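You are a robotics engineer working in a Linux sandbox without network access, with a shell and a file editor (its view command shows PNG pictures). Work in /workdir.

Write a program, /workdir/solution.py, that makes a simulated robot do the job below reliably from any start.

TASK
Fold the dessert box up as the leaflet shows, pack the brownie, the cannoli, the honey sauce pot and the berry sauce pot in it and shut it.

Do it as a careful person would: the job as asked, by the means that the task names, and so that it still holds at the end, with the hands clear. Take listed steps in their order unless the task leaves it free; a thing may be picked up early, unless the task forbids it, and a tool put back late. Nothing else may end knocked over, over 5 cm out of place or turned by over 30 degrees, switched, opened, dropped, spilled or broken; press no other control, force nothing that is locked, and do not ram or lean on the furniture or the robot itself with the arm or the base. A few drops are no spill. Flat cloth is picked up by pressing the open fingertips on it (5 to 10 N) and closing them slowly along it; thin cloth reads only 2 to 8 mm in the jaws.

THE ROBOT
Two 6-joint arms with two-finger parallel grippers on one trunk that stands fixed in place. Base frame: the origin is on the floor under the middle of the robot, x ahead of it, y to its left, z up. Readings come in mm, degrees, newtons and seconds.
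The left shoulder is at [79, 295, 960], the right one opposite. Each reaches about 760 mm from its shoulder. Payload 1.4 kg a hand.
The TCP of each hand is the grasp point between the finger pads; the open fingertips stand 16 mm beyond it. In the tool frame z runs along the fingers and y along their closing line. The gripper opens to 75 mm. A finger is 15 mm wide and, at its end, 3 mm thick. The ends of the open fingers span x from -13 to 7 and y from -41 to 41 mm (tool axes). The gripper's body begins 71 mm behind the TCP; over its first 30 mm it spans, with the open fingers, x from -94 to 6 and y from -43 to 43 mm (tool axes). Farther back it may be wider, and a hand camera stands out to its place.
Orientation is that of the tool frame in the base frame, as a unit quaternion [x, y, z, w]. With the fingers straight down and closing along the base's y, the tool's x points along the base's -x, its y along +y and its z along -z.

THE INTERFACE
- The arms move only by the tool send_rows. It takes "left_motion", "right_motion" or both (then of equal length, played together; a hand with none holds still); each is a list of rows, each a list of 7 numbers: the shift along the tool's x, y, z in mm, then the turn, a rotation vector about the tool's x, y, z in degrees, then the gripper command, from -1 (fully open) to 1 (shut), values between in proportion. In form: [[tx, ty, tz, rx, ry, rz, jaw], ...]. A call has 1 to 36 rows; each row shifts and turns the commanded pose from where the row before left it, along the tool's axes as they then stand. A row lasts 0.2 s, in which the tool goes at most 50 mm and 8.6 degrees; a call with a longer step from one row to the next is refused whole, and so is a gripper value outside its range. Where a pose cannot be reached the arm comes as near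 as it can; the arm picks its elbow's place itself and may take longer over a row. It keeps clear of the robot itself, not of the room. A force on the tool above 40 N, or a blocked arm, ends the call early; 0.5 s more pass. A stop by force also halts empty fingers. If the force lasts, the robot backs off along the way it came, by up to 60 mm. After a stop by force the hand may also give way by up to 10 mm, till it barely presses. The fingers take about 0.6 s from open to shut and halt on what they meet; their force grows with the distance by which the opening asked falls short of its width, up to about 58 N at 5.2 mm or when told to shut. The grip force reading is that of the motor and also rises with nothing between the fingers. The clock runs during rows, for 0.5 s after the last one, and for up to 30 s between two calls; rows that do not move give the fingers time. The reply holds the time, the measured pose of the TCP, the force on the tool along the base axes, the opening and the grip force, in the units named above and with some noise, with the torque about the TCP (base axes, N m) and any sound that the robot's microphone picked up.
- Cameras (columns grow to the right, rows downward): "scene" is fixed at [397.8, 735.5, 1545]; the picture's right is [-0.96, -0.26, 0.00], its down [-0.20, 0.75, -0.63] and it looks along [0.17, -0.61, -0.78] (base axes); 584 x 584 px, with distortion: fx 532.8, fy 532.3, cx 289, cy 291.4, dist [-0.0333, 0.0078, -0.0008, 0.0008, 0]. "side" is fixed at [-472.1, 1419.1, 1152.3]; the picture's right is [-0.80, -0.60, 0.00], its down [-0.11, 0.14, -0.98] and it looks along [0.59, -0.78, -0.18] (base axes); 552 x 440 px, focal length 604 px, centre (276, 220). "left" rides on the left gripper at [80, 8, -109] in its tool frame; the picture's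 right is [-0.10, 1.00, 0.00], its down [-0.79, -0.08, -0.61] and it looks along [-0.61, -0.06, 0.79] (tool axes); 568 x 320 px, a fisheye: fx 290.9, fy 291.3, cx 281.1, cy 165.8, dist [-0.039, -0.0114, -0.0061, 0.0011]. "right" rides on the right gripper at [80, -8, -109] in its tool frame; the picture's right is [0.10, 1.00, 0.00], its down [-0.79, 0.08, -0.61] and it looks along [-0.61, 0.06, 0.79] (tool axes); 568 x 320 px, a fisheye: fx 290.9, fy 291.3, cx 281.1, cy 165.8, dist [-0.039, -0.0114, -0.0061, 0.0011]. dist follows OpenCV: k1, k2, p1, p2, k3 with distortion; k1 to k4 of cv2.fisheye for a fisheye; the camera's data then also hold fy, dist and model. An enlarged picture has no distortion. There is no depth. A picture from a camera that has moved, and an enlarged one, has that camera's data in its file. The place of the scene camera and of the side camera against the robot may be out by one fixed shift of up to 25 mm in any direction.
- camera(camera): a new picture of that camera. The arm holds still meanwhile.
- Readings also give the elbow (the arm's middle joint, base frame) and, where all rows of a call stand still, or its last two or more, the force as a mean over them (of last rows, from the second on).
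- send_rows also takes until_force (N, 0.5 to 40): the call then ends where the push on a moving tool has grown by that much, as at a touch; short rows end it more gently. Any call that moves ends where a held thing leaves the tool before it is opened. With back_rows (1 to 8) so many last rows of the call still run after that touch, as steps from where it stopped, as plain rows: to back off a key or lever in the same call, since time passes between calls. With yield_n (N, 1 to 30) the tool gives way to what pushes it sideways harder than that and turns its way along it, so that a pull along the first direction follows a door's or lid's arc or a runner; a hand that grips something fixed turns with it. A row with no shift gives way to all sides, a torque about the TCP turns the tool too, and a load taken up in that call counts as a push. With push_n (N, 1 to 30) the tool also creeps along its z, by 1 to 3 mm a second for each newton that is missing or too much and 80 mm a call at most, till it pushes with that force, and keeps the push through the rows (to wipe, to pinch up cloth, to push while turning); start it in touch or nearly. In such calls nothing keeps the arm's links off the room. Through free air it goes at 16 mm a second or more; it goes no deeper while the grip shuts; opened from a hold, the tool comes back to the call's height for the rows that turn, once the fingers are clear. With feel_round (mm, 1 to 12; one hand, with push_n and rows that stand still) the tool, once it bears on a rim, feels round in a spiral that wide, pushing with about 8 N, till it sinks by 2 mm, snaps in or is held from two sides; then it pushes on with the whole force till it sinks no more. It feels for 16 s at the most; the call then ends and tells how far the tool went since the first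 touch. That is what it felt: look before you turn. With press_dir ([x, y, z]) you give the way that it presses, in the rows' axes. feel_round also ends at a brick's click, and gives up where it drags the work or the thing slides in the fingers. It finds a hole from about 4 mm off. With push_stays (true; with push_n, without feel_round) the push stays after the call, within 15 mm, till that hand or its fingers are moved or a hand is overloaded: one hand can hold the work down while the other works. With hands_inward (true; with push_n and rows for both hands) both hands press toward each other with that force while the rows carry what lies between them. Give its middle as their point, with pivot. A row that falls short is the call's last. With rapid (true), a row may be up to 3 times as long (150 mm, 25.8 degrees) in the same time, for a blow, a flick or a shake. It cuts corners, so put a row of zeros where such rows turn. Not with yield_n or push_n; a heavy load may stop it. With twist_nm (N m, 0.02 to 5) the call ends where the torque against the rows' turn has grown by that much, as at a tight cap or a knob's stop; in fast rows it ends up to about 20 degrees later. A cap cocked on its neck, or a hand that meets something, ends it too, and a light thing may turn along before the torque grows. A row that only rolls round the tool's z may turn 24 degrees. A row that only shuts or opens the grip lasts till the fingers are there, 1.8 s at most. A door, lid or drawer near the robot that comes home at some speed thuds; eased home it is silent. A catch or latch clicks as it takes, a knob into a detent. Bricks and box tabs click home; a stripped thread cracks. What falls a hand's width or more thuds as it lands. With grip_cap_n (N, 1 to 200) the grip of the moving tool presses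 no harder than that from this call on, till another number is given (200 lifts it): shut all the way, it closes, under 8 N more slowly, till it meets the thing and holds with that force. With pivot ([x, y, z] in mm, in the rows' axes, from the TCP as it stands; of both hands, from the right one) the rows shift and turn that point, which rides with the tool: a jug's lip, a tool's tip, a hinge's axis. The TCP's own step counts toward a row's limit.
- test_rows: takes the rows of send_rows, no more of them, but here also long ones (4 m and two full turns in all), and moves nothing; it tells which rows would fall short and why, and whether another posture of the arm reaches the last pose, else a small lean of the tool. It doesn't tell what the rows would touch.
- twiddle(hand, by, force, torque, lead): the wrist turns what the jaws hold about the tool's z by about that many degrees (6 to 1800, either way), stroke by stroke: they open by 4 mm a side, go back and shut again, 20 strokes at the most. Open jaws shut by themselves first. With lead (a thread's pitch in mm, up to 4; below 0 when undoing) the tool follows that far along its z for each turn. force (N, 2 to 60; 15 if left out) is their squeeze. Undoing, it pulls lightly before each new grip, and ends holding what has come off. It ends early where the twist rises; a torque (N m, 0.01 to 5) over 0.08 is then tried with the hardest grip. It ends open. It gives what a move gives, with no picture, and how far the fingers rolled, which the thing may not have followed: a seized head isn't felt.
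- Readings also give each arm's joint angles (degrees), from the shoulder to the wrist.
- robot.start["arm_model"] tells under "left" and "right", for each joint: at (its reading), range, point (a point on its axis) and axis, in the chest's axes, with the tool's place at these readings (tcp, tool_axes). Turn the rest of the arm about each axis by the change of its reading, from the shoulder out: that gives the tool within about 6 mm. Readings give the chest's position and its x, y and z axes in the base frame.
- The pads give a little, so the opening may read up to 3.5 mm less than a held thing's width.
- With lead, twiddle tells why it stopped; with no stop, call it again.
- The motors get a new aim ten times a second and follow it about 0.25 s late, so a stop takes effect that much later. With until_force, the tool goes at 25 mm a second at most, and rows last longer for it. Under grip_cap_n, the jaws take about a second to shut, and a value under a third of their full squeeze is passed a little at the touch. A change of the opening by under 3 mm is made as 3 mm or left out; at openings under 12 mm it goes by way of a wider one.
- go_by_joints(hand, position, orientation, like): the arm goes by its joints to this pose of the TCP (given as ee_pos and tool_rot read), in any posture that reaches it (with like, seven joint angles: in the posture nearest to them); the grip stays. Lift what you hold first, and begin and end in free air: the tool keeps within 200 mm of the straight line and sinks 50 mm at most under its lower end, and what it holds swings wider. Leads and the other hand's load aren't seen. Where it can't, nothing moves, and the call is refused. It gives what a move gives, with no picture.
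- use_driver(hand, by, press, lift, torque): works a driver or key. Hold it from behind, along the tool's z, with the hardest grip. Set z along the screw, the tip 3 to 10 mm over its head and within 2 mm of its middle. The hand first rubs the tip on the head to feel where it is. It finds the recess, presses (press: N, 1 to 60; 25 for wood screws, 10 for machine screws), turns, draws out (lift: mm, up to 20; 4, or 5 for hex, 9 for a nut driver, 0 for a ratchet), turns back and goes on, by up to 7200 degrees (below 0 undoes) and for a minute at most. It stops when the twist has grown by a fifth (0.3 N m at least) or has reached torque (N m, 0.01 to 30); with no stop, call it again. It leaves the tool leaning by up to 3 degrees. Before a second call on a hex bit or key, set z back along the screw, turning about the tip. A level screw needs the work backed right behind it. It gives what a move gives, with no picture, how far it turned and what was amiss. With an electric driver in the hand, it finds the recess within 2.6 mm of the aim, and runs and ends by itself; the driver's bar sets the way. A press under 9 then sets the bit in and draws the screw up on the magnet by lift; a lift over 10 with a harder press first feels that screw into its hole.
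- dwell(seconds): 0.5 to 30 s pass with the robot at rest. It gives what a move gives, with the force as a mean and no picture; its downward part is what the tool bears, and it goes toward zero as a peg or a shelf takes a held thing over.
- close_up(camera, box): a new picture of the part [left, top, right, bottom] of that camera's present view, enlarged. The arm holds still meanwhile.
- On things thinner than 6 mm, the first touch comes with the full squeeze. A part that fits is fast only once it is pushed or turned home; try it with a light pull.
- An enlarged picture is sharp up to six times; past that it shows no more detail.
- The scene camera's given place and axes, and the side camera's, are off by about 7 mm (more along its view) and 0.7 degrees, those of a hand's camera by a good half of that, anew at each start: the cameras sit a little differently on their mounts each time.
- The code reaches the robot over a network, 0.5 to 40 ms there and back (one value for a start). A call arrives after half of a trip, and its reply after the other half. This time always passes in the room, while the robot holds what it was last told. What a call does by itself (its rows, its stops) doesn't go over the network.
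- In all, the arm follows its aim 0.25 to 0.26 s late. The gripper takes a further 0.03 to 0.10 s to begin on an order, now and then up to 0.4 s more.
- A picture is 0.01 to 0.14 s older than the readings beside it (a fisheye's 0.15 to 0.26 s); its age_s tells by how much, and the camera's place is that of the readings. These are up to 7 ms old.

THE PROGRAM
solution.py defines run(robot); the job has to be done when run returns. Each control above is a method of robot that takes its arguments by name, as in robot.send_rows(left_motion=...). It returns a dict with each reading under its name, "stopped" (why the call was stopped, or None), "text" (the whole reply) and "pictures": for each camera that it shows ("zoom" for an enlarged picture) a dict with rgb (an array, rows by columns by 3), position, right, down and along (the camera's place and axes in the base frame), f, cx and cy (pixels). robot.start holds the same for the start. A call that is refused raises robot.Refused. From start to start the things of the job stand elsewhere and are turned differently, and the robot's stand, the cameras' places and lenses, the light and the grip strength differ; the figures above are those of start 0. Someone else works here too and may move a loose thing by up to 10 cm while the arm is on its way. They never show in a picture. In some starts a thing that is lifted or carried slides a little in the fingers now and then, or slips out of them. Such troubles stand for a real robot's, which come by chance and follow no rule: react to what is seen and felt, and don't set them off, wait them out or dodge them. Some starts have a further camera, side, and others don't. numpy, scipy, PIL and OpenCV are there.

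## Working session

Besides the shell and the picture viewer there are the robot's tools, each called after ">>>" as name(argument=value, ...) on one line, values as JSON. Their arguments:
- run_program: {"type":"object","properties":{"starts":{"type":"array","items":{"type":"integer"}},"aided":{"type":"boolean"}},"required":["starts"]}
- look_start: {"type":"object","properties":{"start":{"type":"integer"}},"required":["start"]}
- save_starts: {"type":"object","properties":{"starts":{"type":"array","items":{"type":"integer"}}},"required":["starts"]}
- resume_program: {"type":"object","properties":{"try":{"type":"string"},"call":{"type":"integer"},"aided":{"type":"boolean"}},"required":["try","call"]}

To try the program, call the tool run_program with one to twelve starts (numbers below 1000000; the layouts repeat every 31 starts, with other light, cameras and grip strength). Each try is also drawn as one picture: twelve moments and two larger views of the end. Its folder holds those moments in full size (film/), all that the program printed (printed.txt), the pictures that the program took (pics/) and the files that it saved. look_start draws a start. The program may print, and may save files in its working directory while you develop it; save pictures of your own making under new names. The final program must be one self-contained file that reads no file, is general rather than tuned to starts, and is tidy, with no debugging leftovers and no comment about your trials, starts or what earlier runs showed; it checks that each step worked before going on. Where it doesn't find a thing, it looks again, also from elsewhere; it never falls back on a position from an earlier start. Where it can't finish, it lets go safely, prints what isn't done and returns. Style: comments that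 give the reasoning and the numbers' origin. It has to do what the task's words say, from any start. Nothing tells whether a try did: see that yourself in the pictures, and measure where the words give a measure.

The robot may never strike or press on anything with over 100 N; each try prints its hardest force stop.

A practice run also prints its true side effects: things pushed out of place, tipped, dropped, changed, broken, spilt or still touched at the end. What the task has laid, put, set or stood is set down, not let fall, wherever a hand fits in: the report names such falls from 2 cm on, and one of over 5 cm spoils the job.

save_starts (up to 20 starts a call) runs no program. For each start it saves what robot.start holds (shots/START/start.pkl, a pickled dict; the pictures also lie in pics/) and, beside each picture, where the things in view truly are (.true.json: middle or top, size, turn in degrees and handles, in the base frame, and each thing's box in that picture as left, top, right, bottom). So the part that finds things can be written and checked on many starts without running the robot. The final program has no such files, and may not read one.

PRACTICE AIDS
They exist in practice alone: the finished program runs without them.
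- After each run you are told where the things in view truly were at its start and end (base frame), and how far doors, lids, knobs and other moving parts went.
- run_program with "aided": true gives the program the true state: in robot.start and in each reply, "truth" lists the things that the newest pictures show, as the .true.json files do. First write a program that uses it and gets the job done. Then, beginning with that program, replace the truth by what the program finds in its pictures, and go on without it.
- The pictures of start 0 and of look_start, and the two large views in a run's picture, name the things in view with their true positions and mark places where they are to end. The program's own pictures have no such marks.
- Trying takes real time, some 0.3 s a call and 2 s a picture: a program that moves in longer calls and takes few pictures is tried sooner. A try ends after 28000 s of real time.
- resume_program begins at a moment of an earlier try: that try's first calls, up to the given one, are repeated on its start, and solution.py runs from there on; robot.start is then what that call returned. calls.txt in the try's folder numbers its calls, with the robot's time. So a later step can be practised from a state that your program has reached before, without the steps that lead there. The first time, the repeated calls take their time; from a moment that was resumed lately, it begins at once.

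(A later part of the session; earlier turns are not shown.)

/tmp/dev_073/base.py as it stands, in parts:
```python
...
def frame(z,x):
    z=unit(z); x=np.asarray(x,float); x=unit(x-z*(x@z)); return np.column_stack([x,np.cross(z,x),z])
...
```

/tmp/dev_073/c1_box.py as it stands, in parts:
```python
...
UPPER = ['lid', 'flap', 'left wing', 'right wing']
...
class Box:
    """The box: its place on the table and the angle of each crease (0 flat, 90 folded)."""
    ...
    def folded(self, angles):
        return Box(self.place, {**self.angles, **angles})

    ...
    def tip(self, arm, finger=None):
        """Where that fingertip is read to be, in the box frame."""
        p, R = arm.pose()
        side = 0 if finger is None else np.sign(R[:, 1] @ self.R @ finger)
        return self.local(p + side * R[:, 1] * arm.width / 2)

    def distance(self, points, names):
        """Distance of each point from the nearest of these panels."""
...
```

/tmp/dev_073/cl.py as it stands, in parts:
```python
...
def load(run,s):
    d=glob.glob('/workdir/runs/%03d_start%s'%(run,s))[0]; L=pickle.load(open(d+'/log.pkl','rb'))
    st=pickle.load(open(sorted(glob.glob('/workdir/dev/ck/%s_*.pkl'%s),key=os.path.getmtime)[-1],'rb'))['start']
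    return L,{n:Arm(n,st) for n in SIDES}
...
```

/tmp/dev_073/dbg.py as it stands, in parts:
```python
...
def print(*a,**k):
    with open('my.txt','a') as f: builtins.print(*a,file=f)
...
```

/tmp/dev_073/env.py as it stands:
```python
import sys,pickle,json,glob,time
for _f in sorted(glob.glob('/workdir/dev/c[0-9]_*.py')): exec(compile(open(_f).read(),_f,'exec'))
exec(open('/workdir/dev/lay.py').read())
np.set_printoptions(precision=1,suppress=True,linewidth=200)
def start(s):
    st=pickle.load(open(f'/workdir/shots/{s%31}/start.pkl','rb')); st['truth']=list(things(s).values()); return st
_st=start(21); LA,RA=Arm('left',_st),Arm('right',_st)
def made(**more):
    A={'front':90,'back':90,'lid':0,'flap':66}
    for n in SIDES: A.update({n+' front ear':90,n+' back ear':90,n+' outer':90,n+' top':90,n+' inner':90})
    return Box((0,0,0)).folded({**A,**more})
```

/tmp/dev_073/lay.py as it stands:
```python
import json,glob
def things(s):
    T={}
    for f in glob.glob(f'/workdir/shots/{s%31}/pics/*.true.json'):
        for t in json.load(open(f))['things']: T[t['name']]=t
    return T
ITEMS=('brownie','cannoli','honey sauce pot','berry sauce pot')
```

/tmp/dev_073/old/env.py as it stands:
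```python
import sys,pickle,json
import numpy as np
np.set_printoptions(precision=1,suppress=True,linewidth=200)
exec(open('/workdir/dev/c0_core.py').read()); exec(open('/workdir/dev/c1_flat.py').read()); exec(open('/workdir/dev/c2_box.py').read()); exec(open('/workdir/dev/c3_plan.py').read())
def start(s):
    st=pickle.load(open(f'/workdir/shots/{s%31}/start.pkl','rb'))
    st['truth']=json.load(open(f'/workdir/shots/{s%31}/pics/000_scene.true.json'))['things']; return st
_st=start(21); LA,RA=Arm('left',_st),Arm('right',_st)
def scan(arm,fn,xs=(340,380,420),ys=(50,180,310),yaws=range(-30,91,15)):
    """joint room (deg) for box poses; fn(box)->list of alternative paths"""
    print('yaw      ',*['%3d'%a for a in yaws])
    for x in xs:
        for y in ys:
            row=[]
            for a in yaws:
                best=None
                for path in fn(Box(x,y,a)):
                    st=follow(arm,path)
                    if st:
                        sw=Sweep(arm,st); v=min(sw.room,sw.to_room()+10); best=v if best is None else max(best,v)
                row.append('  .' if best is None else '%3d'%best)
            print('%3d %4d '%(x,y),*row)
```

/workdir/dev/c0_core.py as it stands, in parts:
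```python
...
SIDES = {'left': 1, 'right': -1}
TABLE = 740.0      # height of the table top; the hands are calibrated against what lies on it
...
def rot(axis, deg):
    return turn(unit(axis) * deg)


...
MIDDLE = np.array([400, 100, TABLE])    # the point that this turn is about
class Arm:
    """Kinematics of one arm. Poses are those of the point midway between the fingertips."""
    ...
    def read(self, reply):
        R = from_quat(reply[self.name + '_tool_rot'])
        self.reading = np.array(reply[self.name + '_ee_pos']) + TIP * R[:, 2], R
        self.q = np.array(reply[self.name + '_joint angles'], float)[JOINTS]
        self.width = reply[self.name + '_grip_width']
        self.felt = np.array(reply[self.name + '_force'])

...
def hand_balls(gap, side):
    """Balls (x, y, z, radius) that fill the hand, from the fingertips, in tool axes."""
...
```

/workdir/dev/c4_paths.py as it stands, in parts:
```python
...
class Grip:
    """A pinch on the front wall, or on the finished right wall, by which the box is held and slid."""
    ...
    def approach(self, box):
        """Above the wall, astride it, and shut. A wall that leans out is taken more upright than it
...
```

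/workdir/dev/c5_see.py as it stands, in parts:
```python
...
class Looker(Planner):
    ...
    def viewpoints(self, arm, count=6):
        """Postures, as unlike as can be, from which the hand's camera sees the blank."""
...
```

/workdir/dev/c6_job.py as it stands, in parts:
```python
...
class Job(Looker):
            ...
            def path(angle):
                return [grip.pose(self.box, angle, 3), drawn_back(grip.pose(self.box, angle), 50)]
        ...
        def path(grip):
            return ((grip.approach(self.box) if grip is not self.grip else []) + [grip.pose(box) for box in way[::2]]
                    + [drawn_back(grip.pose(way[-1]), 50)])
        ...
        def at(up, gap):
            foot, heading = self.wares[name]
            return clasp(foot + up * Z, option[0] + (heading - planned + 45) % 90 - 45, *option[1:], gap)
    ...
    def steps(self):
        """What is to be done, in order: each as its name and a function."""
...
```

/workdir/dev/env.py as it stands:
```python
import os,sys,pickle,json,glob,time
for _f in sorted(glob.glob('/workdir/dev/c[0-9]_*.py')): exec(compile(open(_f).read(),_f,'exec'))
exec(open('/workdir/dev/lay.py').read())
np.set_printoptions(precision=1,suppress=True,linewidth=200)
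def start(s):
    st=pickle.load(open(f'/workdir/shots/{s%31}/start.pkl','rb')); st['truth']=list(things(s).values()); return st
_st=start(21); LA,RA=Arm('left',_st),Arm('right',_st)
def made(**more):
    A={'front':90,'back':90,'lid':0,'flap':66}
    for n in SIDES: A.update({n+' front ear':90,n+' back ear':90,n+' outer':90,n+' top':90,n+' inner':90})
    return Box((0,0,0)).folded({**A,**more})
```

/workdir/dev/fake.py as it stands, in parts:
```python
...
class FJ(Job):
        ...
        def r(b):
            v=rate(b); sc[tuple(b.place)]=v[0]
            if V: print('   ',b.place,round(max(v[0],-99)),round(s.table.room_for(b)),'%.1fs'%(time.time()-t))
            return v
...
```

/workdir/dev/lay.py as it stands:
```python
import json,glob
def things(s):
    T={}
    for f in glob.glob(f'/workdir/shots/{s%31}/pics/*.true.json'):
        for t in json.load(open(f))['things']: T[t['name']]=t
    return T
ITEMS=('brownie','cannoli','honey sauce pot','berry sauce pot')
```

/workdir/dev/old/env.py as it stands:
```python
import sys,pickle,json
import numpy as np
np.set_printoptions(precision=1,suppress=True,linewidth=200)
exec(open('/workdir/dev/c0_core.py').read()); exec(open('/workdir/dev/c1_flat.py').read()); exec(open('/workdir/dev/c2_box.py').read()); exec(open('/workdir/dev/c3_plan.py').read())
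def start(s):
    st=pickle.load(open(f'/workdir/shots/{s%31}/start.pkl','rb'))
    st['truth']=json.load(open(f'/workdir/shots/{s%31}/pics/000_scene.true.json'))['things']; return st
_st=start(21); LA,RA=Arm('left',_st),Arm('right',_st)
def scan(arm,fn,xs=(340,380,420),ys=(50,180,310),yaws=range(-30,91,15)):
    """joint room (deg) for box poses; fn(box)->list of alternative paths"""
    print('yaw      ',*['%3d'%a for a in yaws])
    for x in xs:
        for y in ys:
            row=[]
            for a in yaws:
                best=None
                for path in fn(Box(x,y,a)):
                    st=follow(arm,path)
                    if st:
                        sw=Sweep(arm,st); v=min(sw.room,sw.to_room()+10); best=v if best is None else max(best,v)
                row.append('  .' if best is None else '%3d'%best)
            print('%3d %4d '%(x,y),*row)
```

```bash
cd /workdir; cat > dev/wings2.py <<'E'
"""wings2.py run...: per step of each wing try: wing angle, lid, tip radius / offset from the wing, force normal / along"""
exec(open('/workdir/dev/env.py').read())
for run in sys.argv[1:]:
  for d in sorted(glob.glob('/workdir/runs/%03d_start*'%int(run))):
    s=int(d.split('start')[1])
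    if not os.path.exists(d+'/log.pkl'): continue
    L=pickle.load(open(d+'/log.pkl','rb')); sp=glob.glob('/workdir/dev/ck/%s_*.pkl'%s); st=pickle.load(open(sp[0],'rb'))['start'] if sp else start(s)
    A={n:Arm(n,st) for n in SIDES}; groups=[]
    for e in L:
        if e['where'][0][0]=='fold_wing':
            if not groups or e['n']-groups[-1][-1]['n']>2: groups.append([])
            groups[-1].append(e)
    count={}
    for g in groups:
        if len(g)<7: continue
        n=max(SIDES,key=lambda n:g[0]['arms'][n][2]); arm=A[n]; count[n]=count.get(n,0)+1
        if count[n]>2: continue
        lines=[e['where'][0][1] for e in g]; pl=max(set(lines),key=lambda v:(lines.count(v),v)); o=''
        for e in [e for e in g if e['where'][0][1]==pl][:5]:
            t=e['box']; T=e['T']; box=Box((*(rot(Z,T[2])@(np.array([*t[:2],TABLE])-MIDDLE)+MIDDLE)[:2]+T[:2],t[3]+T[2])).folded(e['angles'])
            arm.goal,arm.force,arm.gap,arm.errors=e['arms'][n]; arm.read(e['r']); R,tt=box.frame(n+' wing'); p=(box(box.tip(arm,-X))-tt)@R
            o+='|%3.0f L%2.0f d%2.0f h%2.0f o%3.0f'%(e['angles'][n+' wing'],e['angles']['lid'],arm.side*p[1]-92,p[0]-128,-p[2])
        print('%3d'%s,n[0],count[n],o,'=> %.0f'%g[-1]['angles'][n+' wing'])
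E
python3 dev/wings2.py 73; echo; python3 dev/wings2.py 74
```

```text
 63 l 1 | 16 L-11 d45 h51 o-11| 39 L-11 d52 h45 o-14| 83 L 1 d24 h67 o -3|125 L-9 d35 h52 o  0 => 103
 63 r 1 | 32 L-3 d47 h50 o  6| 27 L-3 d51 h40 o-37| 24 L-3 d 8 h72 o-43| 24 L-2 d-5 h56 o-19 => 14
 63 r 2 | 38 L 2 d46 h50 o 10| 21 L 2 d46 h47 o-35| 21 L-3 d 7 h73 o-40| 21 L-2 d-8 h53 o-17 => 14
 65 l 1 | 19 L-11 d42 h51 o -7| 38 L-11 d47 h45 o -8| 28 L11 d-8 h74 o -5| 28 L 6 d-25 h59 o -8 => 28
 65 l 2 | 39 L 2 d49 h55 o  3| 27 L 2 d48 h50 o-32| 27 L 1 d 9 h67 o-33| 24 L-1 d-10 h52 o-23 => 18
 65 r 1 | 34 L 0 d48 h46 o  4| 24 L 0 d45 h43 o-42| 24 L-1 d 7 h72 o-43| 17 L-1 d-10 h56 o-17 => 11
 65 r 2 | 38 L 2 d46 h50 o  6| 24 L 2 d44 h47 o-39| 24 L-1 d 8 h70 o-43| 17 L-1 d-7 h55 o-17 => 15
 74 l 1 | 18 L-14 d47 h47 o-11| 38 L-14 d51 h43 o-10| 75 L 3 d11 h75 o -3| 37 L 9 d-23 h60 o-11 => 37
 74 l 2 | 45 L 2 d51 h49 o  6| 37 L 2 d56 h47 o-24| 36 L 1 d11 h68 o-33| 24 L-3 d-7 h53 o-24 => 5
 74 r 1 | 26 L 0 d51 h48 o -5| 57 L 0 d57 h45 o -2|108 L-0 d46 h66 o  6|136 L-3 d35 h60 o  4 => 102
 76 l 1 | 16 L-13 d44 h47 o-12| 30 L-13 d46 h44 o-14| 17 L12 d-11 h77 o -4| 17 L 8 d-28 h60 o -3 => 19
 76 l 2 | 33 L 2 d48 h50 o  1| 54 L 2 d55 h49 o -2|101 L 0 d45 h61 o  1|126 L-5 d33 h52 o  0 => 102
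 76 r 1 | 27 L-2 d41 h44 o  3| 53 L-2 d44 h44 o  2|111 L-1 d36 h69 o  1|139 L-6 d33 h62 o -3 => 102
 81 l 1 | 22 L-17 d51 h44 o -6| 52 L-17 d54 h39 o -3|113 L-14 d47 h72 o  5|137 L-17 d34 h57 o  4 => 103
 81 r 1 | 32 L-10 d49 h45 o -1| 25 L-10 d45 h41 o-40| 25 L-8 d 9 h69 o-43| 20 L-8 d-11 h56 o-19 => 15
 81 r 2 | 36 L 1 d45 h50 o  4| 56 L 1 d49 h51 o  3|105 L-8 d46 h64 o  2|121 L-13 d25 h51 o -1 => 103
 85 l 1 | 20 L-14 d51 h44 o-10| 43 L-14 d53 h43 o -8|109 L-9 d45 h69 o  3|138 L-12 d24 h55 o -1 => 102
 85 r 1 | 36 L-8 d50 h42 o  2| 24 L-8 d46 h41 o-47| 24 L-7 d 9 h72 o-47| 22 L-6 d-9 h54 o-22 => 16
 85 r 2 | 39 L 1 d47 h47 o  5| 63 L 1 d51 h50 o  6| 29 L-6 d12 h71 o-50| 22 L-7 d-8 h56 o-24 => 17
 88 l 1 | 13 L-11 d47 h53 o-10| 38 L-11 d51 h47 o-12|102 L-4 d36 h63 o  2|151 L-8 d31 h53 o  4 => 103
 88 r 1 | 17 L-2 d46 h50 o -3| 54 L-2 d56 h45 o -4|107 L-1 d45 h65 o  2|139 L-6 d29 h59 o -4 => 102

100 l 1 | 15 L-12 d27 h46 o -6| 42 L-12 d33 h50 o -4| 58 L-12 d36 h55 o -9| 57 L-12 d30 h64 o-11| 28 L 8 d-8 h76 o -3 => 28
100 l 2 | 38 L 2 d31 h50 o  2| 52 L 2 d34 h51 o  0| 61 L 2 d36 h55 o -0| 83 L 2 d35 h66 o  2| 99 L 0 d37 h63 o  1 => 102
100 r 1 | 22 L 0 d32 h45 o -4| 48 L 0 d35 h48 o -2| 59 L 0 d36 h50 o -2| 62 L 0 d32 h59 o -2|120 L-0 d32 h72 o  5 => 102
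102 l 1 | 16 L-9 d27 h49 o -3| 48 L-9 d30 h50 o -3| 58 L-9 d34 h56 o -6| 59 L-9 d33 h56 o -6| 29 L11 d-1 h72 o  0 => 29
102 l 2 | 40 L 2 d25 h50 o  4| 52 L 2 d30 h50 o  3| 63 L 2 d33 h54 o  1| 95 L 2 d31 h70 o  3|111 L-2 d39 h59 o  1 => 102
102 r 1 | 19 L 1 d30 h48 o -3| 47 L 1 d33 h48 o -1| 58 L 1 d33 h50 o -2| 65 L 1 d31 h52 o  0|126 L-2 d32 h74 o  6 => 102
117 l 1 | 21 L-10 d26 h50 o -3| 46 L-10 d28 h50 o -3| 58 L-10 d31 h55 o -6| 63 L-10 d32 h57 o -6|110 L-6 d38 h67 o -0 => 103
117 r 1 | 14 L-4 d32 h45 o  0| 45 L-4 d29 h51 o  1| 59 L-4 d31 h57 o -1| 58 L-4 d29 h61 o -3| 58 L-4 d21 h65 o -5 => 29
117 r 2 | 33 L 2 d31 h49 o  3| 49 L 2 d32 h49 o  4| 54 L 2 d33 h53 o  2| 66 L 2 d32 h57 o  2| 92 L 2 d18 h66 o  1 => 102
118 l 1 | 16 L-15 d27 h46 o -7| 46 L-15 d31 h50 o -6| 60 L-15 d36 h57 o -8| 58 L-15 d32 h62 o -9| 36 L 4 d-7 h75 o -3 => 29
118 l 2 | 37 L 2 d31 h52 o  2| 52 L 2 d34 h51 o  1| 64 L 2 d35 h55 o  1| 88 L 2 d34 h59 o  4|114 L-4 d39 h65 o  4 => 102
118 r 1 | 21 L 0 d31 h49 o -3| 50 L 0 d31 h48 o -0| 60 L 0 d31 h53 o -0| 66 L 0 d29 h55 o  2|128 L-5 d35 h75 o  6 => 102
120 l 1 | 23 L-8 d27 h46 o -3| 48 L-8 d30 h49 o -2| 59 L-8 d34 h56 o -4| 62 L-8 d30 h59 o -4| 30 L11 d-7 h76 o -4 => 30
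120 l 2 | 39 L 2 d30 h48 o  3| 53 L 2 d34 h50 o  3| 66 L 2 d35 h55 o  3| 88 L 2 d34 h68 o  3|107 L-2 d41 h60 o  2 => 102
120 r 1 | 20 L 0 d27 h43 o -1| 47 L 0 d26 h45 o -2| 55 L 0 d29 h57 o -7| 55 L 0 d15 h73 o -7| 55 L 0 d22 h61 o -2 => 55
121 l 1 | 19 L-10 d28 h50 o -6| 49 L-10 d34 h48 o -7| 59 L-10 d37 h55 o -8| 58 L-10 d35 h62 o-10| 32 L-10 d16 h65 o-20 => 29
121 l 2 | 37 L 2 d30 h53 o  0| 52 L 2 d31 h52 o  1| 60 L 2 d34 h56 o -1| 67 L 2 d33 h57 o -0|101 L-0 d40 h63 o  1 => 102
121 r 1 | 22 L 0 d27 h43 o  2| 48 L 0 d23 h46 o -0| 57 L 0 d24 h52 o -2| 53 L 0 d18 h66 o -8| 27 L12 d-9 h81 o -3 => 26
121 r 2 | 30 L 1 d31 h49 o  1| 47 L 1 d29 h51 o  1| 57 L 1 d30 h58 o -1| 56 L 1 d25 h63 o -2| 31 L 6 d-8 h75 o -3 => 29
122 l 1 | 20 L-7 d28 h48 o -6| 48 L-7 d31 h50 o -4| 60 L-7 d35 h55 o -6| 60 L-7 d33 h60 o -8| 53 L-7 d25 h63 o -9 => 30
122 l 2 | 37 L 2 d29 h52 o  1| 52 L 2 d31 h51 o  0| 60 L 2 d35 h54 o  0| 81 L 2 d31 h63 o  2|110 L-3 d36 h61 o  2 => 103
122 r 1 | 25 L 0 d32 h45 o -2| 53 L 0 d34 h48 o -0| 62 L 0 d34 h52 o  0| 90 L 0 d34 h61 o  5|123 L-2 d34 h74 o  3 => 124
122 r 2 | 65 L-0 d33 h46 o  8| 71 L-0 d32 h53 o  6| 82 L-0 d34 h61 o  5| 97 L-0 d32 h71 o  5|122 L-3 d29 h72 o  5 => 102
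123 l 1 | 15 L-13 d27 h50 o -4| 46 L-13 d30 h50 o -5| 59 L-13 d33 h58 o -8| 63 L-13 d31 h59 o -6| 31 L 9 d-7 h74 o -5 => 30
123 l 2 | 40 L 2 d30 h51 o  3| 54 L 2 d33 h51 o  2| 62 L 2 d35 h55 o  1| 83 L 2 d29 h66 o  3|102 L-1 d36 h59 o  2 => 102
123 r 1 | 23 L 0 d30 h45 o -1| 49 L 0 d33 h46 o -2| 59 L 0 d34 h52 o -2| 69 L 0 d33 h58 o -0|117 L 1 d36 h77 o  4 => 102
 99 l 1 | 13 L-10 d28 h52 o -6| 44 L-10 d32 h51 o -5| 57 L-10 d34 h63 o -9| 57 L-10 d29 h62 o -8| 31 L 8 d-7 h70 o -1 => 28
 99 l 2 | 38 L 2 d29 h52 o  4| 50 L 2 d33 h50 o  3| 58 L 2 d33 h55 o  1| 65 L 2 d30 h62 o  1| 81 L 2 d22 h62 o  1 => 40
```

```bash
cd /workdir; python3 dev/lg.py 74 120 524 560 lr | cut -c1-190 | sed 's/ f(0,0,0)//g; s/F([-0-9,]*) //g'; echo; python3 dev/lg.py 74 118 626 648 lr -x| sed 's/ f(0,0,0)//g; s/F([-0-9,]*) //g' | cut -c1-190
```

```text
525 862 take:1786 L(-73,90,64) e(11,-16,29)/8 w38 R(-217,-453,202) e(-1,0,2)/0 w38 box(445,40,5)
526 862 take:1787 L(-75,90,63) e(10,-17,28)/8 w38 R(-217,-453,202) e(-1,0,2)/0 w38 
527 863 take:1787 L(-76,90,62) e(8,-17,28)/8 w38 R(-217,-453,202) e(-1,0,2)/0 w38 
528 864 take:1787 L(-78,90,62) e(7,-16,27)/8 w38 R(-217,-453,202) e(-1,0,2)/0 w38 
529 865 take:1788 L(-70,90,63) e(9,-18,28)/8 w1 R(-231,-446,203) e(0,0,3)/0 w38 box(443,41,7)
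530 866 take:1792 L(-70,90,63) e(8,-19,29)/9 f(0,0,-4) w1 R(-231,-446,203) e(0,0,3)/0 w38 
531 869 carry:1812 L(-70,90,63) e(10,-18,29)/9 f(0,0,-1) w1 R(-231,-447,203) e(0,0,3)/0 w38 
532 870 arrange:1875 L(-72,87,65) e(7,-21,31)/10 f(0,0,-19) w1 R(-231,-447,203) e(0,0,3)/0 w38 
535 875 travel:1141 L(-71,87,66) e(8,-21,31)/10 f(0,0,-19) w1 R(-73,-109,179) e(2,0,-1)/0 w75 
539 883 travel:1141 L(-72,87,66) e(8,-21,31)/10 f(0,0,-19) w1 R(129,-186,137) e(0,-3,-1)/1 w66 
540 884 fold_wing:2261 L(-72,87,66) e(8,-21,31)/10 f(0,0,-19) w1 R(143,-128,119) e(-1,-2,2)/0 w66 
541 885 fold_wing:2262 L(-72,87,66) e(8,-21,31)/10 f(0,0,-19) w1 R(144,-128,115) e(0,-1,-2)/0 w66 
542 887 fold_wing:2263 L(-73,87,66) e(5,-21,31)/10 f(0,0,-19) w1 R(86,-128,107) e(-8,0,-12)/2 f(-3,1,0) w66 box(440,39,6) t2 rw=20
543 888 fold_wing:2263 L(-74,87,66) e(5,-20,31)/10 f(0,0,-19) w1 R(70,-129,109) e(-9,5,-9)/2 f(-2,2,1) w66 box(439,38,5) t3 rw=47
544 890 fold_wing:2263 L(-76,88,66) e(1,-19,31)/10 f(0,0,-19) w1 R(60,-126,122) e(1,3,2)/1 f(0,3,1) w66 box(439,39,6) t6 rw=55
545 892 fold_wing:2263 L(-98,109,7) e(-50,10,-28)/10 f(0,0,-19) w0 R(73,-116,139) e(1,17,14)/4 f(0,4,2) w66 box(414,48,9) t90
546 893 fold_wing:2263 L(-101,114,2) e(-53,15,-33)/11 f(0,0,-19) w0 R(70,-124,126) e(-2,8,1)/1 f(0,4,2) w66 
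547 895 fold_wing:2263 L(-102,113,2) e(-53,14,-33)/11 f(0,0,-19) w0 R(86,-97,143) e(8,9,18)/5 f(2,3,2) w60 
548 896 fold_wing:2263 L(-102,114,1) e(-53,15,-33)/11 f(0,0,-19) w0 R(95,-91,124) e(16,-8,7)/3 f(1,-2,1) w32 
549 898 fold_wing:2264 L(-102,114,1) e(-53,15,-33)/11 f(0,0,-19) w0 R(84,-82,110) e(-2,0,-1)/1 w0 
550 899 fold_wing:2265 L(-102,114,1) e(-53,15,-33)/11 f(0,0,-19) w0 R(86,-82,111) e(0,0,0)/0 w0 
551 905 fold_wing:2266 L(-101,113,2) e(-53,14,-33)/11 f(0,0,-19) w0 R(87,-82,111) e(0,0,0)/0 w0 
552 907 fold_wing:2267 L(-101,113,2) e(-53,14,-33)/11 f(0,0,-19) w0 R(83,-158,110) e(3,1,-1)/0 w70 
553 910 let_go:382 L(-87,153,48) e(-41,14,-44)/15 w0 R(83,-158,110) e(3,1,-1)/0 w70 
556 914 regain:312 L(-88,153,48) e(-42,14,-44)/15 w0 R(83,-159,109) e(3,0,-2)/0 w70 
557 921 travel:1141 L(-98,84,182) e(0,2,1)/0 w75 R(83,-158,109) e(3,0,-1)/0 w70  lid=2

626 1052 shut_lid:2309 L(-80,-6,115) e(2,-2,2)/1 w74 R(73,-4,37) e(-2,-1,-5)/0 w0 
627 1059 travel:1141 L(-99,1,162) e(-4,-1,-6)/1 w54 R(78,-1,38) e(-2,-1,-4)/0 w0 box(435,84,-26) lid=41
628 1060 shut_lid:2311 L(-76,-1,131) e(-3,-3,-4)/0 w54 R(78,-1,38) e(-2,-1,-4)/0 w0 
629 1061 shut_lid:2312 L(-76,1,133) e(-3,-1,-2)/0 w54 R(77,-1,38) e(-3,-1,-4)/0 w0 
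630 1062 shut_lid:2312 L(-75,2,133) e(-2,0,-3)/0 w54 R(77,-1,38) e(-3,-1,-4)/0 w0 
631 1062 shut_lid:2312 L(-72,3,136) e(1,1,1)/0 w54 R(77,-1,38) e(-3,-1,-4)/0 w0 
632 1064 shut_lid:2315 L(-65,-3,129) e(9,4,12)/2 f(2,0,-1) w54 R(70,-1,37) e(8,0,-5)/2 w0 box(449,82,-30) t1 B=89 lid=45 tk=81
633 1065 shut_lid:2315 L(-31,-5,142) e(37,9,40)/10 f(4,0,-3) w54 R(72,0,37) e(15,0,-5)/3 f(-2,0,0) w0 box(455,82,-33) t3 lid=32 tk=104
634 1067 shut_lid:2315 L(-11,-3,147) e(47,11,54)/13 f(5,1,-7) w55 R(74,0,37) e(17,0,-5)/3 f(-5,-1,0) w0 box(456,83,-34) t5 lid=26 tk=115
635 1068 shut_lid:2315 L(-4,-3,151) e(53,11,64)/16 f(3,0,-12) w55 R(81,-1,36) e(24,0,-6)/5 f(-5,-1,0) w0 box(456,83,-34) t9 lid=32
636 1071 shut_lid:2315 L(-5,-3,150) e(52,11,62)/15 f(3,0,-12) w55 R(83,-1,36) e(25,-1,-6)/5 f(-5,-1,0) w0 box(456,83,-34) t10 lid=34 tk=113
637 1073 shut_lid:2315 L(-8,-4,148) e(51,11,61)/15 f(3,0,-12) w55 R(82,-2,37) e(26,-1,-5)/5 f(-5,-1,0) w0 box(457,83,-34) t11 lid=36 tk=111
638 1075 shut_lid:2315 L(-11,-11,130) e(32,24,41)/11 f(2,1,-12) w54 R(90,0,32) e(21,-3,-10)/4 f(-5,-2,0) w0 box(454,98,-46) t31 B=86 lid=69 tk=99
639 1077 shut_lid:2315 L(-19,-12,120) e(24,23,30)/8 f(2,1,-12) w55 R(86,1,34) e(17,-2,-8)/3 f(-5,-2,0) w0 box(453,98,-46) t30 tk=98
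640 1078 shut_lid:2315 L(-17,-12,122) e(25,24,32)/9 f(1,0,-15) w54 R(87,0,34) e(17,-2,-8)/3 f(-5,-2,0) w0 box(453,99,-46) t30
641 1079 shut_lid:2315 L(-16,-11,122) e(28,25,43)/10 f(0,0,-18) w54 R(86,1,34) e(18,-2,-8)/3 f(-5,-2,0) w0 box(453,98,-46) t30
642 1080 shut_lid:2315 L(-7,-10,129) e(40,27,64)/13 f(-3,-1,-22) w54 R(88,0,33) e(20,-2,-9)/4 f(-5,-2,0) w0 box(454,98,-46) t31
643 1083 shut_lid:2317 L(7,-17,132) e(83,30,69)/21 f(0,0,-3) w75 R(89,0,27) e(16,-7,-15)/3 w0 box(459,94,-47) t41 lid=58 tk=77
644 1085 shut_lid:2317 L(5,-16,133) e(79,31,69)/20 f(0,0,-3) w75 R(88,1,28) e(14,-7,-14)/3 w0 box(458,94,-47) t40
645 1087 shut_lid:2317 L(2,-16,132) e(76,31,68)/20 f(0,0,-3) w75 R(89,4,34) e(14,-2,-8)/2 w0 box(458,95,-47) t39
646 1089 shut_lid:2317 L(3,-16,133) e(77,31,69)/20 f(0,0,-3) w75 R(89,4,34) e(14,-2,-8)/2 w0 box(458,96,-47) t39
647 1090 shut_lid:2317 L(2,-17,132) e(75,30,68)/20 f(0,0,-3) w75 R(90,5,34) e(14,-2,-8)/2 w0 box(457,96,-47) t39
648 1093 let_go:382 L(-34,-15,178) e(-9,0,-12)/3 w75 R(105,5,34) e(0,0,0)/0 w0 box(447,107,-47) B=89 lid=24 tk=57
```

```bash
cd /workdir; cp -r dev /tmp/dev_074 2>/dev/null; cat runs/074_start102/printed.txt | head; cat > /tmp/g.py <<'E'
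exec(open('/workdir/dev/env.py').read())
box=made(**{'left wing':102}).at((420,100,0))
def clear(arm,steps,box,panels):
    out=[]
    for t in np.linspace(0,1,5):
        p=steps[0][0]+t*(steps[1][0]-steps[0][0]); R,gap=steps[1][1:3]; b=hand_balls(gap,arm.side)
        out.append((box.distance(b[:,:3]@R.T+p,panels)-b[:,3]).min())
    return min(out)
print('right wall grips: front wall / upper lid0 / upper lid8')
for a in (25,35,45):
    print(a,[ (x,*[round(clear(RA,g.approach(b),b,P)) for b,P in ((box,['front']),(box,UPPER),(box.folded({'lid':8}),UPPER))]) for x in (-10,-15,-22,-30) for g in [Grip(RA,'right',-1,a,x,33)]])
print('front grips by left: left wall')
for k in (1,-1):
  for a in (0,15,25,35,-15):
    print(k,a,[(y,round(clear(LA,g.approach(box),box,['left top','left inner','left outer','right top']))) for y in (25,35,50,65) for g in [Grip(LA,'front',k,-a,y,33)]])
E
python3 /tmp/g.py
```

```text
right wall grips: front wall / upper lid0 / upper lid8
25 [(-10, 27, -2, -11), (-15, 22, 3, -13), (-22, 15, 7, -10), (-30, 8, 14, -3)]
35 [(-10, 17, 19, 2), (-15, 13, 23, 5), (-22, 7, 28, 9), (-30, 0, 34, 15)]
45 [(-10, 6, 39, 20), (-15, 3, 42, 23), (-22, -1, 47, 28), (-30, -8, 52, 33)]
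front grips by left: left wall
1 0 [(25, 24), (35, 16), (50, 6), (65, -3)]
1 15 [(25, 6), (35, 0), (50, -7), (65, -5)]
1 25 [(25, -6), (35, -5), (50, -5), (65, -7)]
1 35 [(25, -8), (35, -9), (50, -8), (65, -7)]
1 -15 [(25, 40), (35, 32), (50, 21), (65, 6)]
-1 0 [(25, 45), (35, 52), (50, 38), (65, 23)]
-1 15 [(25, 52), (35, 42), (50, 28), (65, 14)]
-1 25 [(25, 43), (35, 34), (50, 20), (65, 7)]
-1 35 [(25, 31), (35, 23), (50, 12), (65, -1)]
-1 -15 [(25, 16), (35, 24), (50, 35), (65, 24)]
```

```bash
cd /workdir; cat dev/fake.py; cat mk.sh; cat > /tmp/vp.py <<'E'
exec(open('/workdir/dev/env.py').read())
class R: pass
for s in (22,0,26,4,19):
    st=start(s); r=R(); r.start=st; j=Job(r); b=things(s)['dessert box']; j.box=Box((*b['centre'][:2],b['yaw']+90))
    t=time.time(); print(s,[len(j.viewpoints(a,50)) for a in j.arms],round(time.time()-t,1))
E
python3 /tmp/vp.py
```

```text
"""Ideal kinematic stand-in: fake.py [v] starts... ; catches reach and planning errors."""
exec(open('/workdir/dev/env.py').read())
from scipy.spatial.transform import Rotation as Rot
import traceback,os
V='v' in sys.argv
STIFF_REAL=STIFF
class R:
    class Refused(Exception): pass
    def __init__(s,st): s.start=st; s.a={h:Arm(h,st) for h in SIDES}; s.r=dict(st); s.r['text']='time_s'; s.r['stopped']=None; s.n=0
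    def send_rows(s,**k):
        s.r=dict(s.r); s.n+=1; s.r['text']=''; fr=sys._getframe(); names=[]
        while fr: names.append(fr.f_code.co_name); fr=fr.f_back
        where=[n for n in names if n not in('send_rows','send','move','swing','push')][:2]
        for h,a in s.a.items():
            rows=k.get(h+'_motion')
            if not rows: continue
            p=np.array(s.r[h+'_ee_pos']); Q=from_quat(s.r[h+'_tool_rot']); n=len(rows); assert n<=36
            for w in rows:
                assert np.linalg.norm(w[:3])<=50 and np.linalg.norm(w[3:6])<=8.6
                p=p+Q@w[:3]; Q=Q@turn(w[3:6]); q=a.solve(p+16*Q[:,2],Q,a.q)
                if q is None: print('  FAKE unreachable',h,where)
                else: a.q=q
                if where[0]=='travel':
                    sw=Sweep(a,[(a.q,20,NO_FORCE)]); J=s.job; d=(sw.to_box(J.box),sw.to_room(J.table),sw.to_arm(resting(J.other(getattr(J,h))))+10)
                    if min(d)<0 and s.warn!=s.n: s.warn=s.n; print('  FAKE travel',h,where,np.round(d))
            s.r[h+'_ee_pos']=list(p); s.r[h+'_tool_rot']=list(Rot.from_matrix(Q).as_quat()); s.r[h+'_joint angles']=list(np.insert(a.q,2,0)); w=(1-rows[-1][6])*37.5
            if w<1:
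                if where[0]=='take': w=2.2 if sys._getframe(3).f_locals['grip'].wall=='front' else 9
                elif where[0]=='curl': w=[55,55,3,3,3][min(4,sys._getframe(3).f_locals.get('count',0))]
                elif 'pack' in names and 'arrange' not in names and h=='right': w=WARES[[f for f in traceback.walk_stack(None) if f[0].f_code.co_name=='pack'][0][0].f_locals['name']].width
                elif "roll_side" in names and "arrange" not in names and not (s.job.grip and s.job.grip.arm.name==h): w=9
                elif s.job.grip and s.job.grip.arm.name==h or 'raise_back' in names or 'raise_front' in names: w=2.2
            s.r[h+'_grip_width']=w
            if "roll_side" in names and k.get("grip_cap_n")==8: s.r['text']='click click'
        s.r['time_s']+=0.2*n+0.5; return s.r
    warn=0
    def go_by_joints(s,**k): return s.r
    def dwell(s,seconds): s.r['time_s']+=seconds; return s.r
Arm.missing=lambda s:np.zeros(3)
Arm.pose=lambda s:s.true(s.goal)[:2]
EDGE=[340,190,240,190,240,240,240,290,190,190,190,290,290,290,340,190,290,340,240,240,290,240,340,240,190,240,290,240,290,290,240]
def fake_table(s,box):
    st=start(s); T=things(s); vs=[View(st['pictures'][c]) for c in ('scene','left','right')]; vs=[v for v in vs if fit_camera(v,box)]
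    blue=np.any([sort_colours(from_above(v),v.parting)[0] for v in vs],0)
    c,h,br=[np.array(T[k]['centre'][:2]) for k in('cannoli','honey sauce pot','brownie')]; yaw=T['cannoli']['yaw']; u=np.array([-sin(yaw),cos(yaw)]); u*=np.sign(u@(h-c)); mid=c+u*112
    x,y=GRID[...,0],GRID[...,1]; d=GRID[...,:2]-mid; board=(np.abs(d@u)<154)&(np.abs(d@[u[1],-u[0]])<74); e=EDGE[s%31]
    blue=(blue|((x<e+390)&(y>mid[1]-100)&(y<box.p[1]+330))|((x<e+330)&(y>-300))|((x<e+490)&(y>mid[1]+150)&(y<box.p[1]+200)))&~board&(x>=e)
    return Table(blue,box)
class FJ(Job):
    def look_round(s):
        t=things(s.no)['dessert box']; s.box=Box((*t['centre'][:2],t['yaw']+90)); s.move({a:[parked(a)] for a in s.arms},240); s.table=fake_table(s.no,s.box); s.mounts={'scene':0}
    def sense(s,creases=(),stay=False):
        if s.box.angles['back']>92 and 'back' not in creases: s.expect({'back':88})
    def look(s,arm): return None
    def enlarged(s,*a): return 1
    def spot(s,name,*a):
        t=things(s.no)[name]; s.wares[name]=np.array([*t['centre'][:2],752.]),t['yaw']; s.mounts={'scene':0}; return True
    def site(s,liked,rate):
        t=time.time(); sc={}
        def r(b):
            v=rate(b); sc[tuple(b.place)]=v[0]
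            if V: print('   ',b.place,round(max(v[0],-99)),round(s.table.room_for(b)),'%.1fs'%(time.time()-t))
            return v
        out=Job.site(s,liked,r); v=sc[tuple(out[0])]; room=s.table.room_for(s.box.at(out[0]))
        if V or v<2 or room<10 or np.abs(out[0]-s.box.place).max()>1: s.log.append('%s(%d,%d,%d):%.0f/%.0f n%d'%(s.stepname,*out[0],v,room,len(sc)))
        return out
    def best(s,plan):
        if plan.score<0: s.log.append('[%s %.0f]'%(sys._getframe(1).f_code.co_name,plan.score))
        return Job.best(s,plan)
    def take(s,g): s.log.append(g.arm.name[0].upper()); Job.take(s,g)
    def carry(s,w):
        m=min(map(s.table.room_for,w))
        if m<2: s.log.append('{route %.0f}'%m)
        Job.carry(s,w)
def go(no):
    r=R(start(no)); r.job=j=FJ(r); j.no=no; j.log=[]; t=time.time()
    for name,step in j.steps():
        j.stepname=''.join(w[0] for w in name.split() if w!='the')
        if V: print(name,flush=True)
        try: step()
        except Failed as e: j.log.append('FAILED %s: %s'%(name,e)); break
    j.finish(); import resource; print(no,'%ds %dcpu %dMB'%(r.r['time_s'],time.time()-t,resource.getrusage(0).ru_maxrss/1024),*j.log,flush=True)
if __name__=='__main__':
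    for a in sys.argv[1:]:
        if a!='v': go(int(a))
#!/bin/bash
# mk.sh [extra files]: development build;  mk.sh final: the clean program
cd /workdir/dev
if [ "$1" = final ]; then cat c[0-9]_*.py > ../solution.py; else cat c[0-9]_*.py dbg.py "$@" > ../solution.py; fi
python3 -m py_compile ../solution.py
22 [50, 1] 1.0
0 [50, 6] 1.0
26 [50, 6] 1.0
4 [50, 13] 1.0
19 [50, 50] 1.1
```

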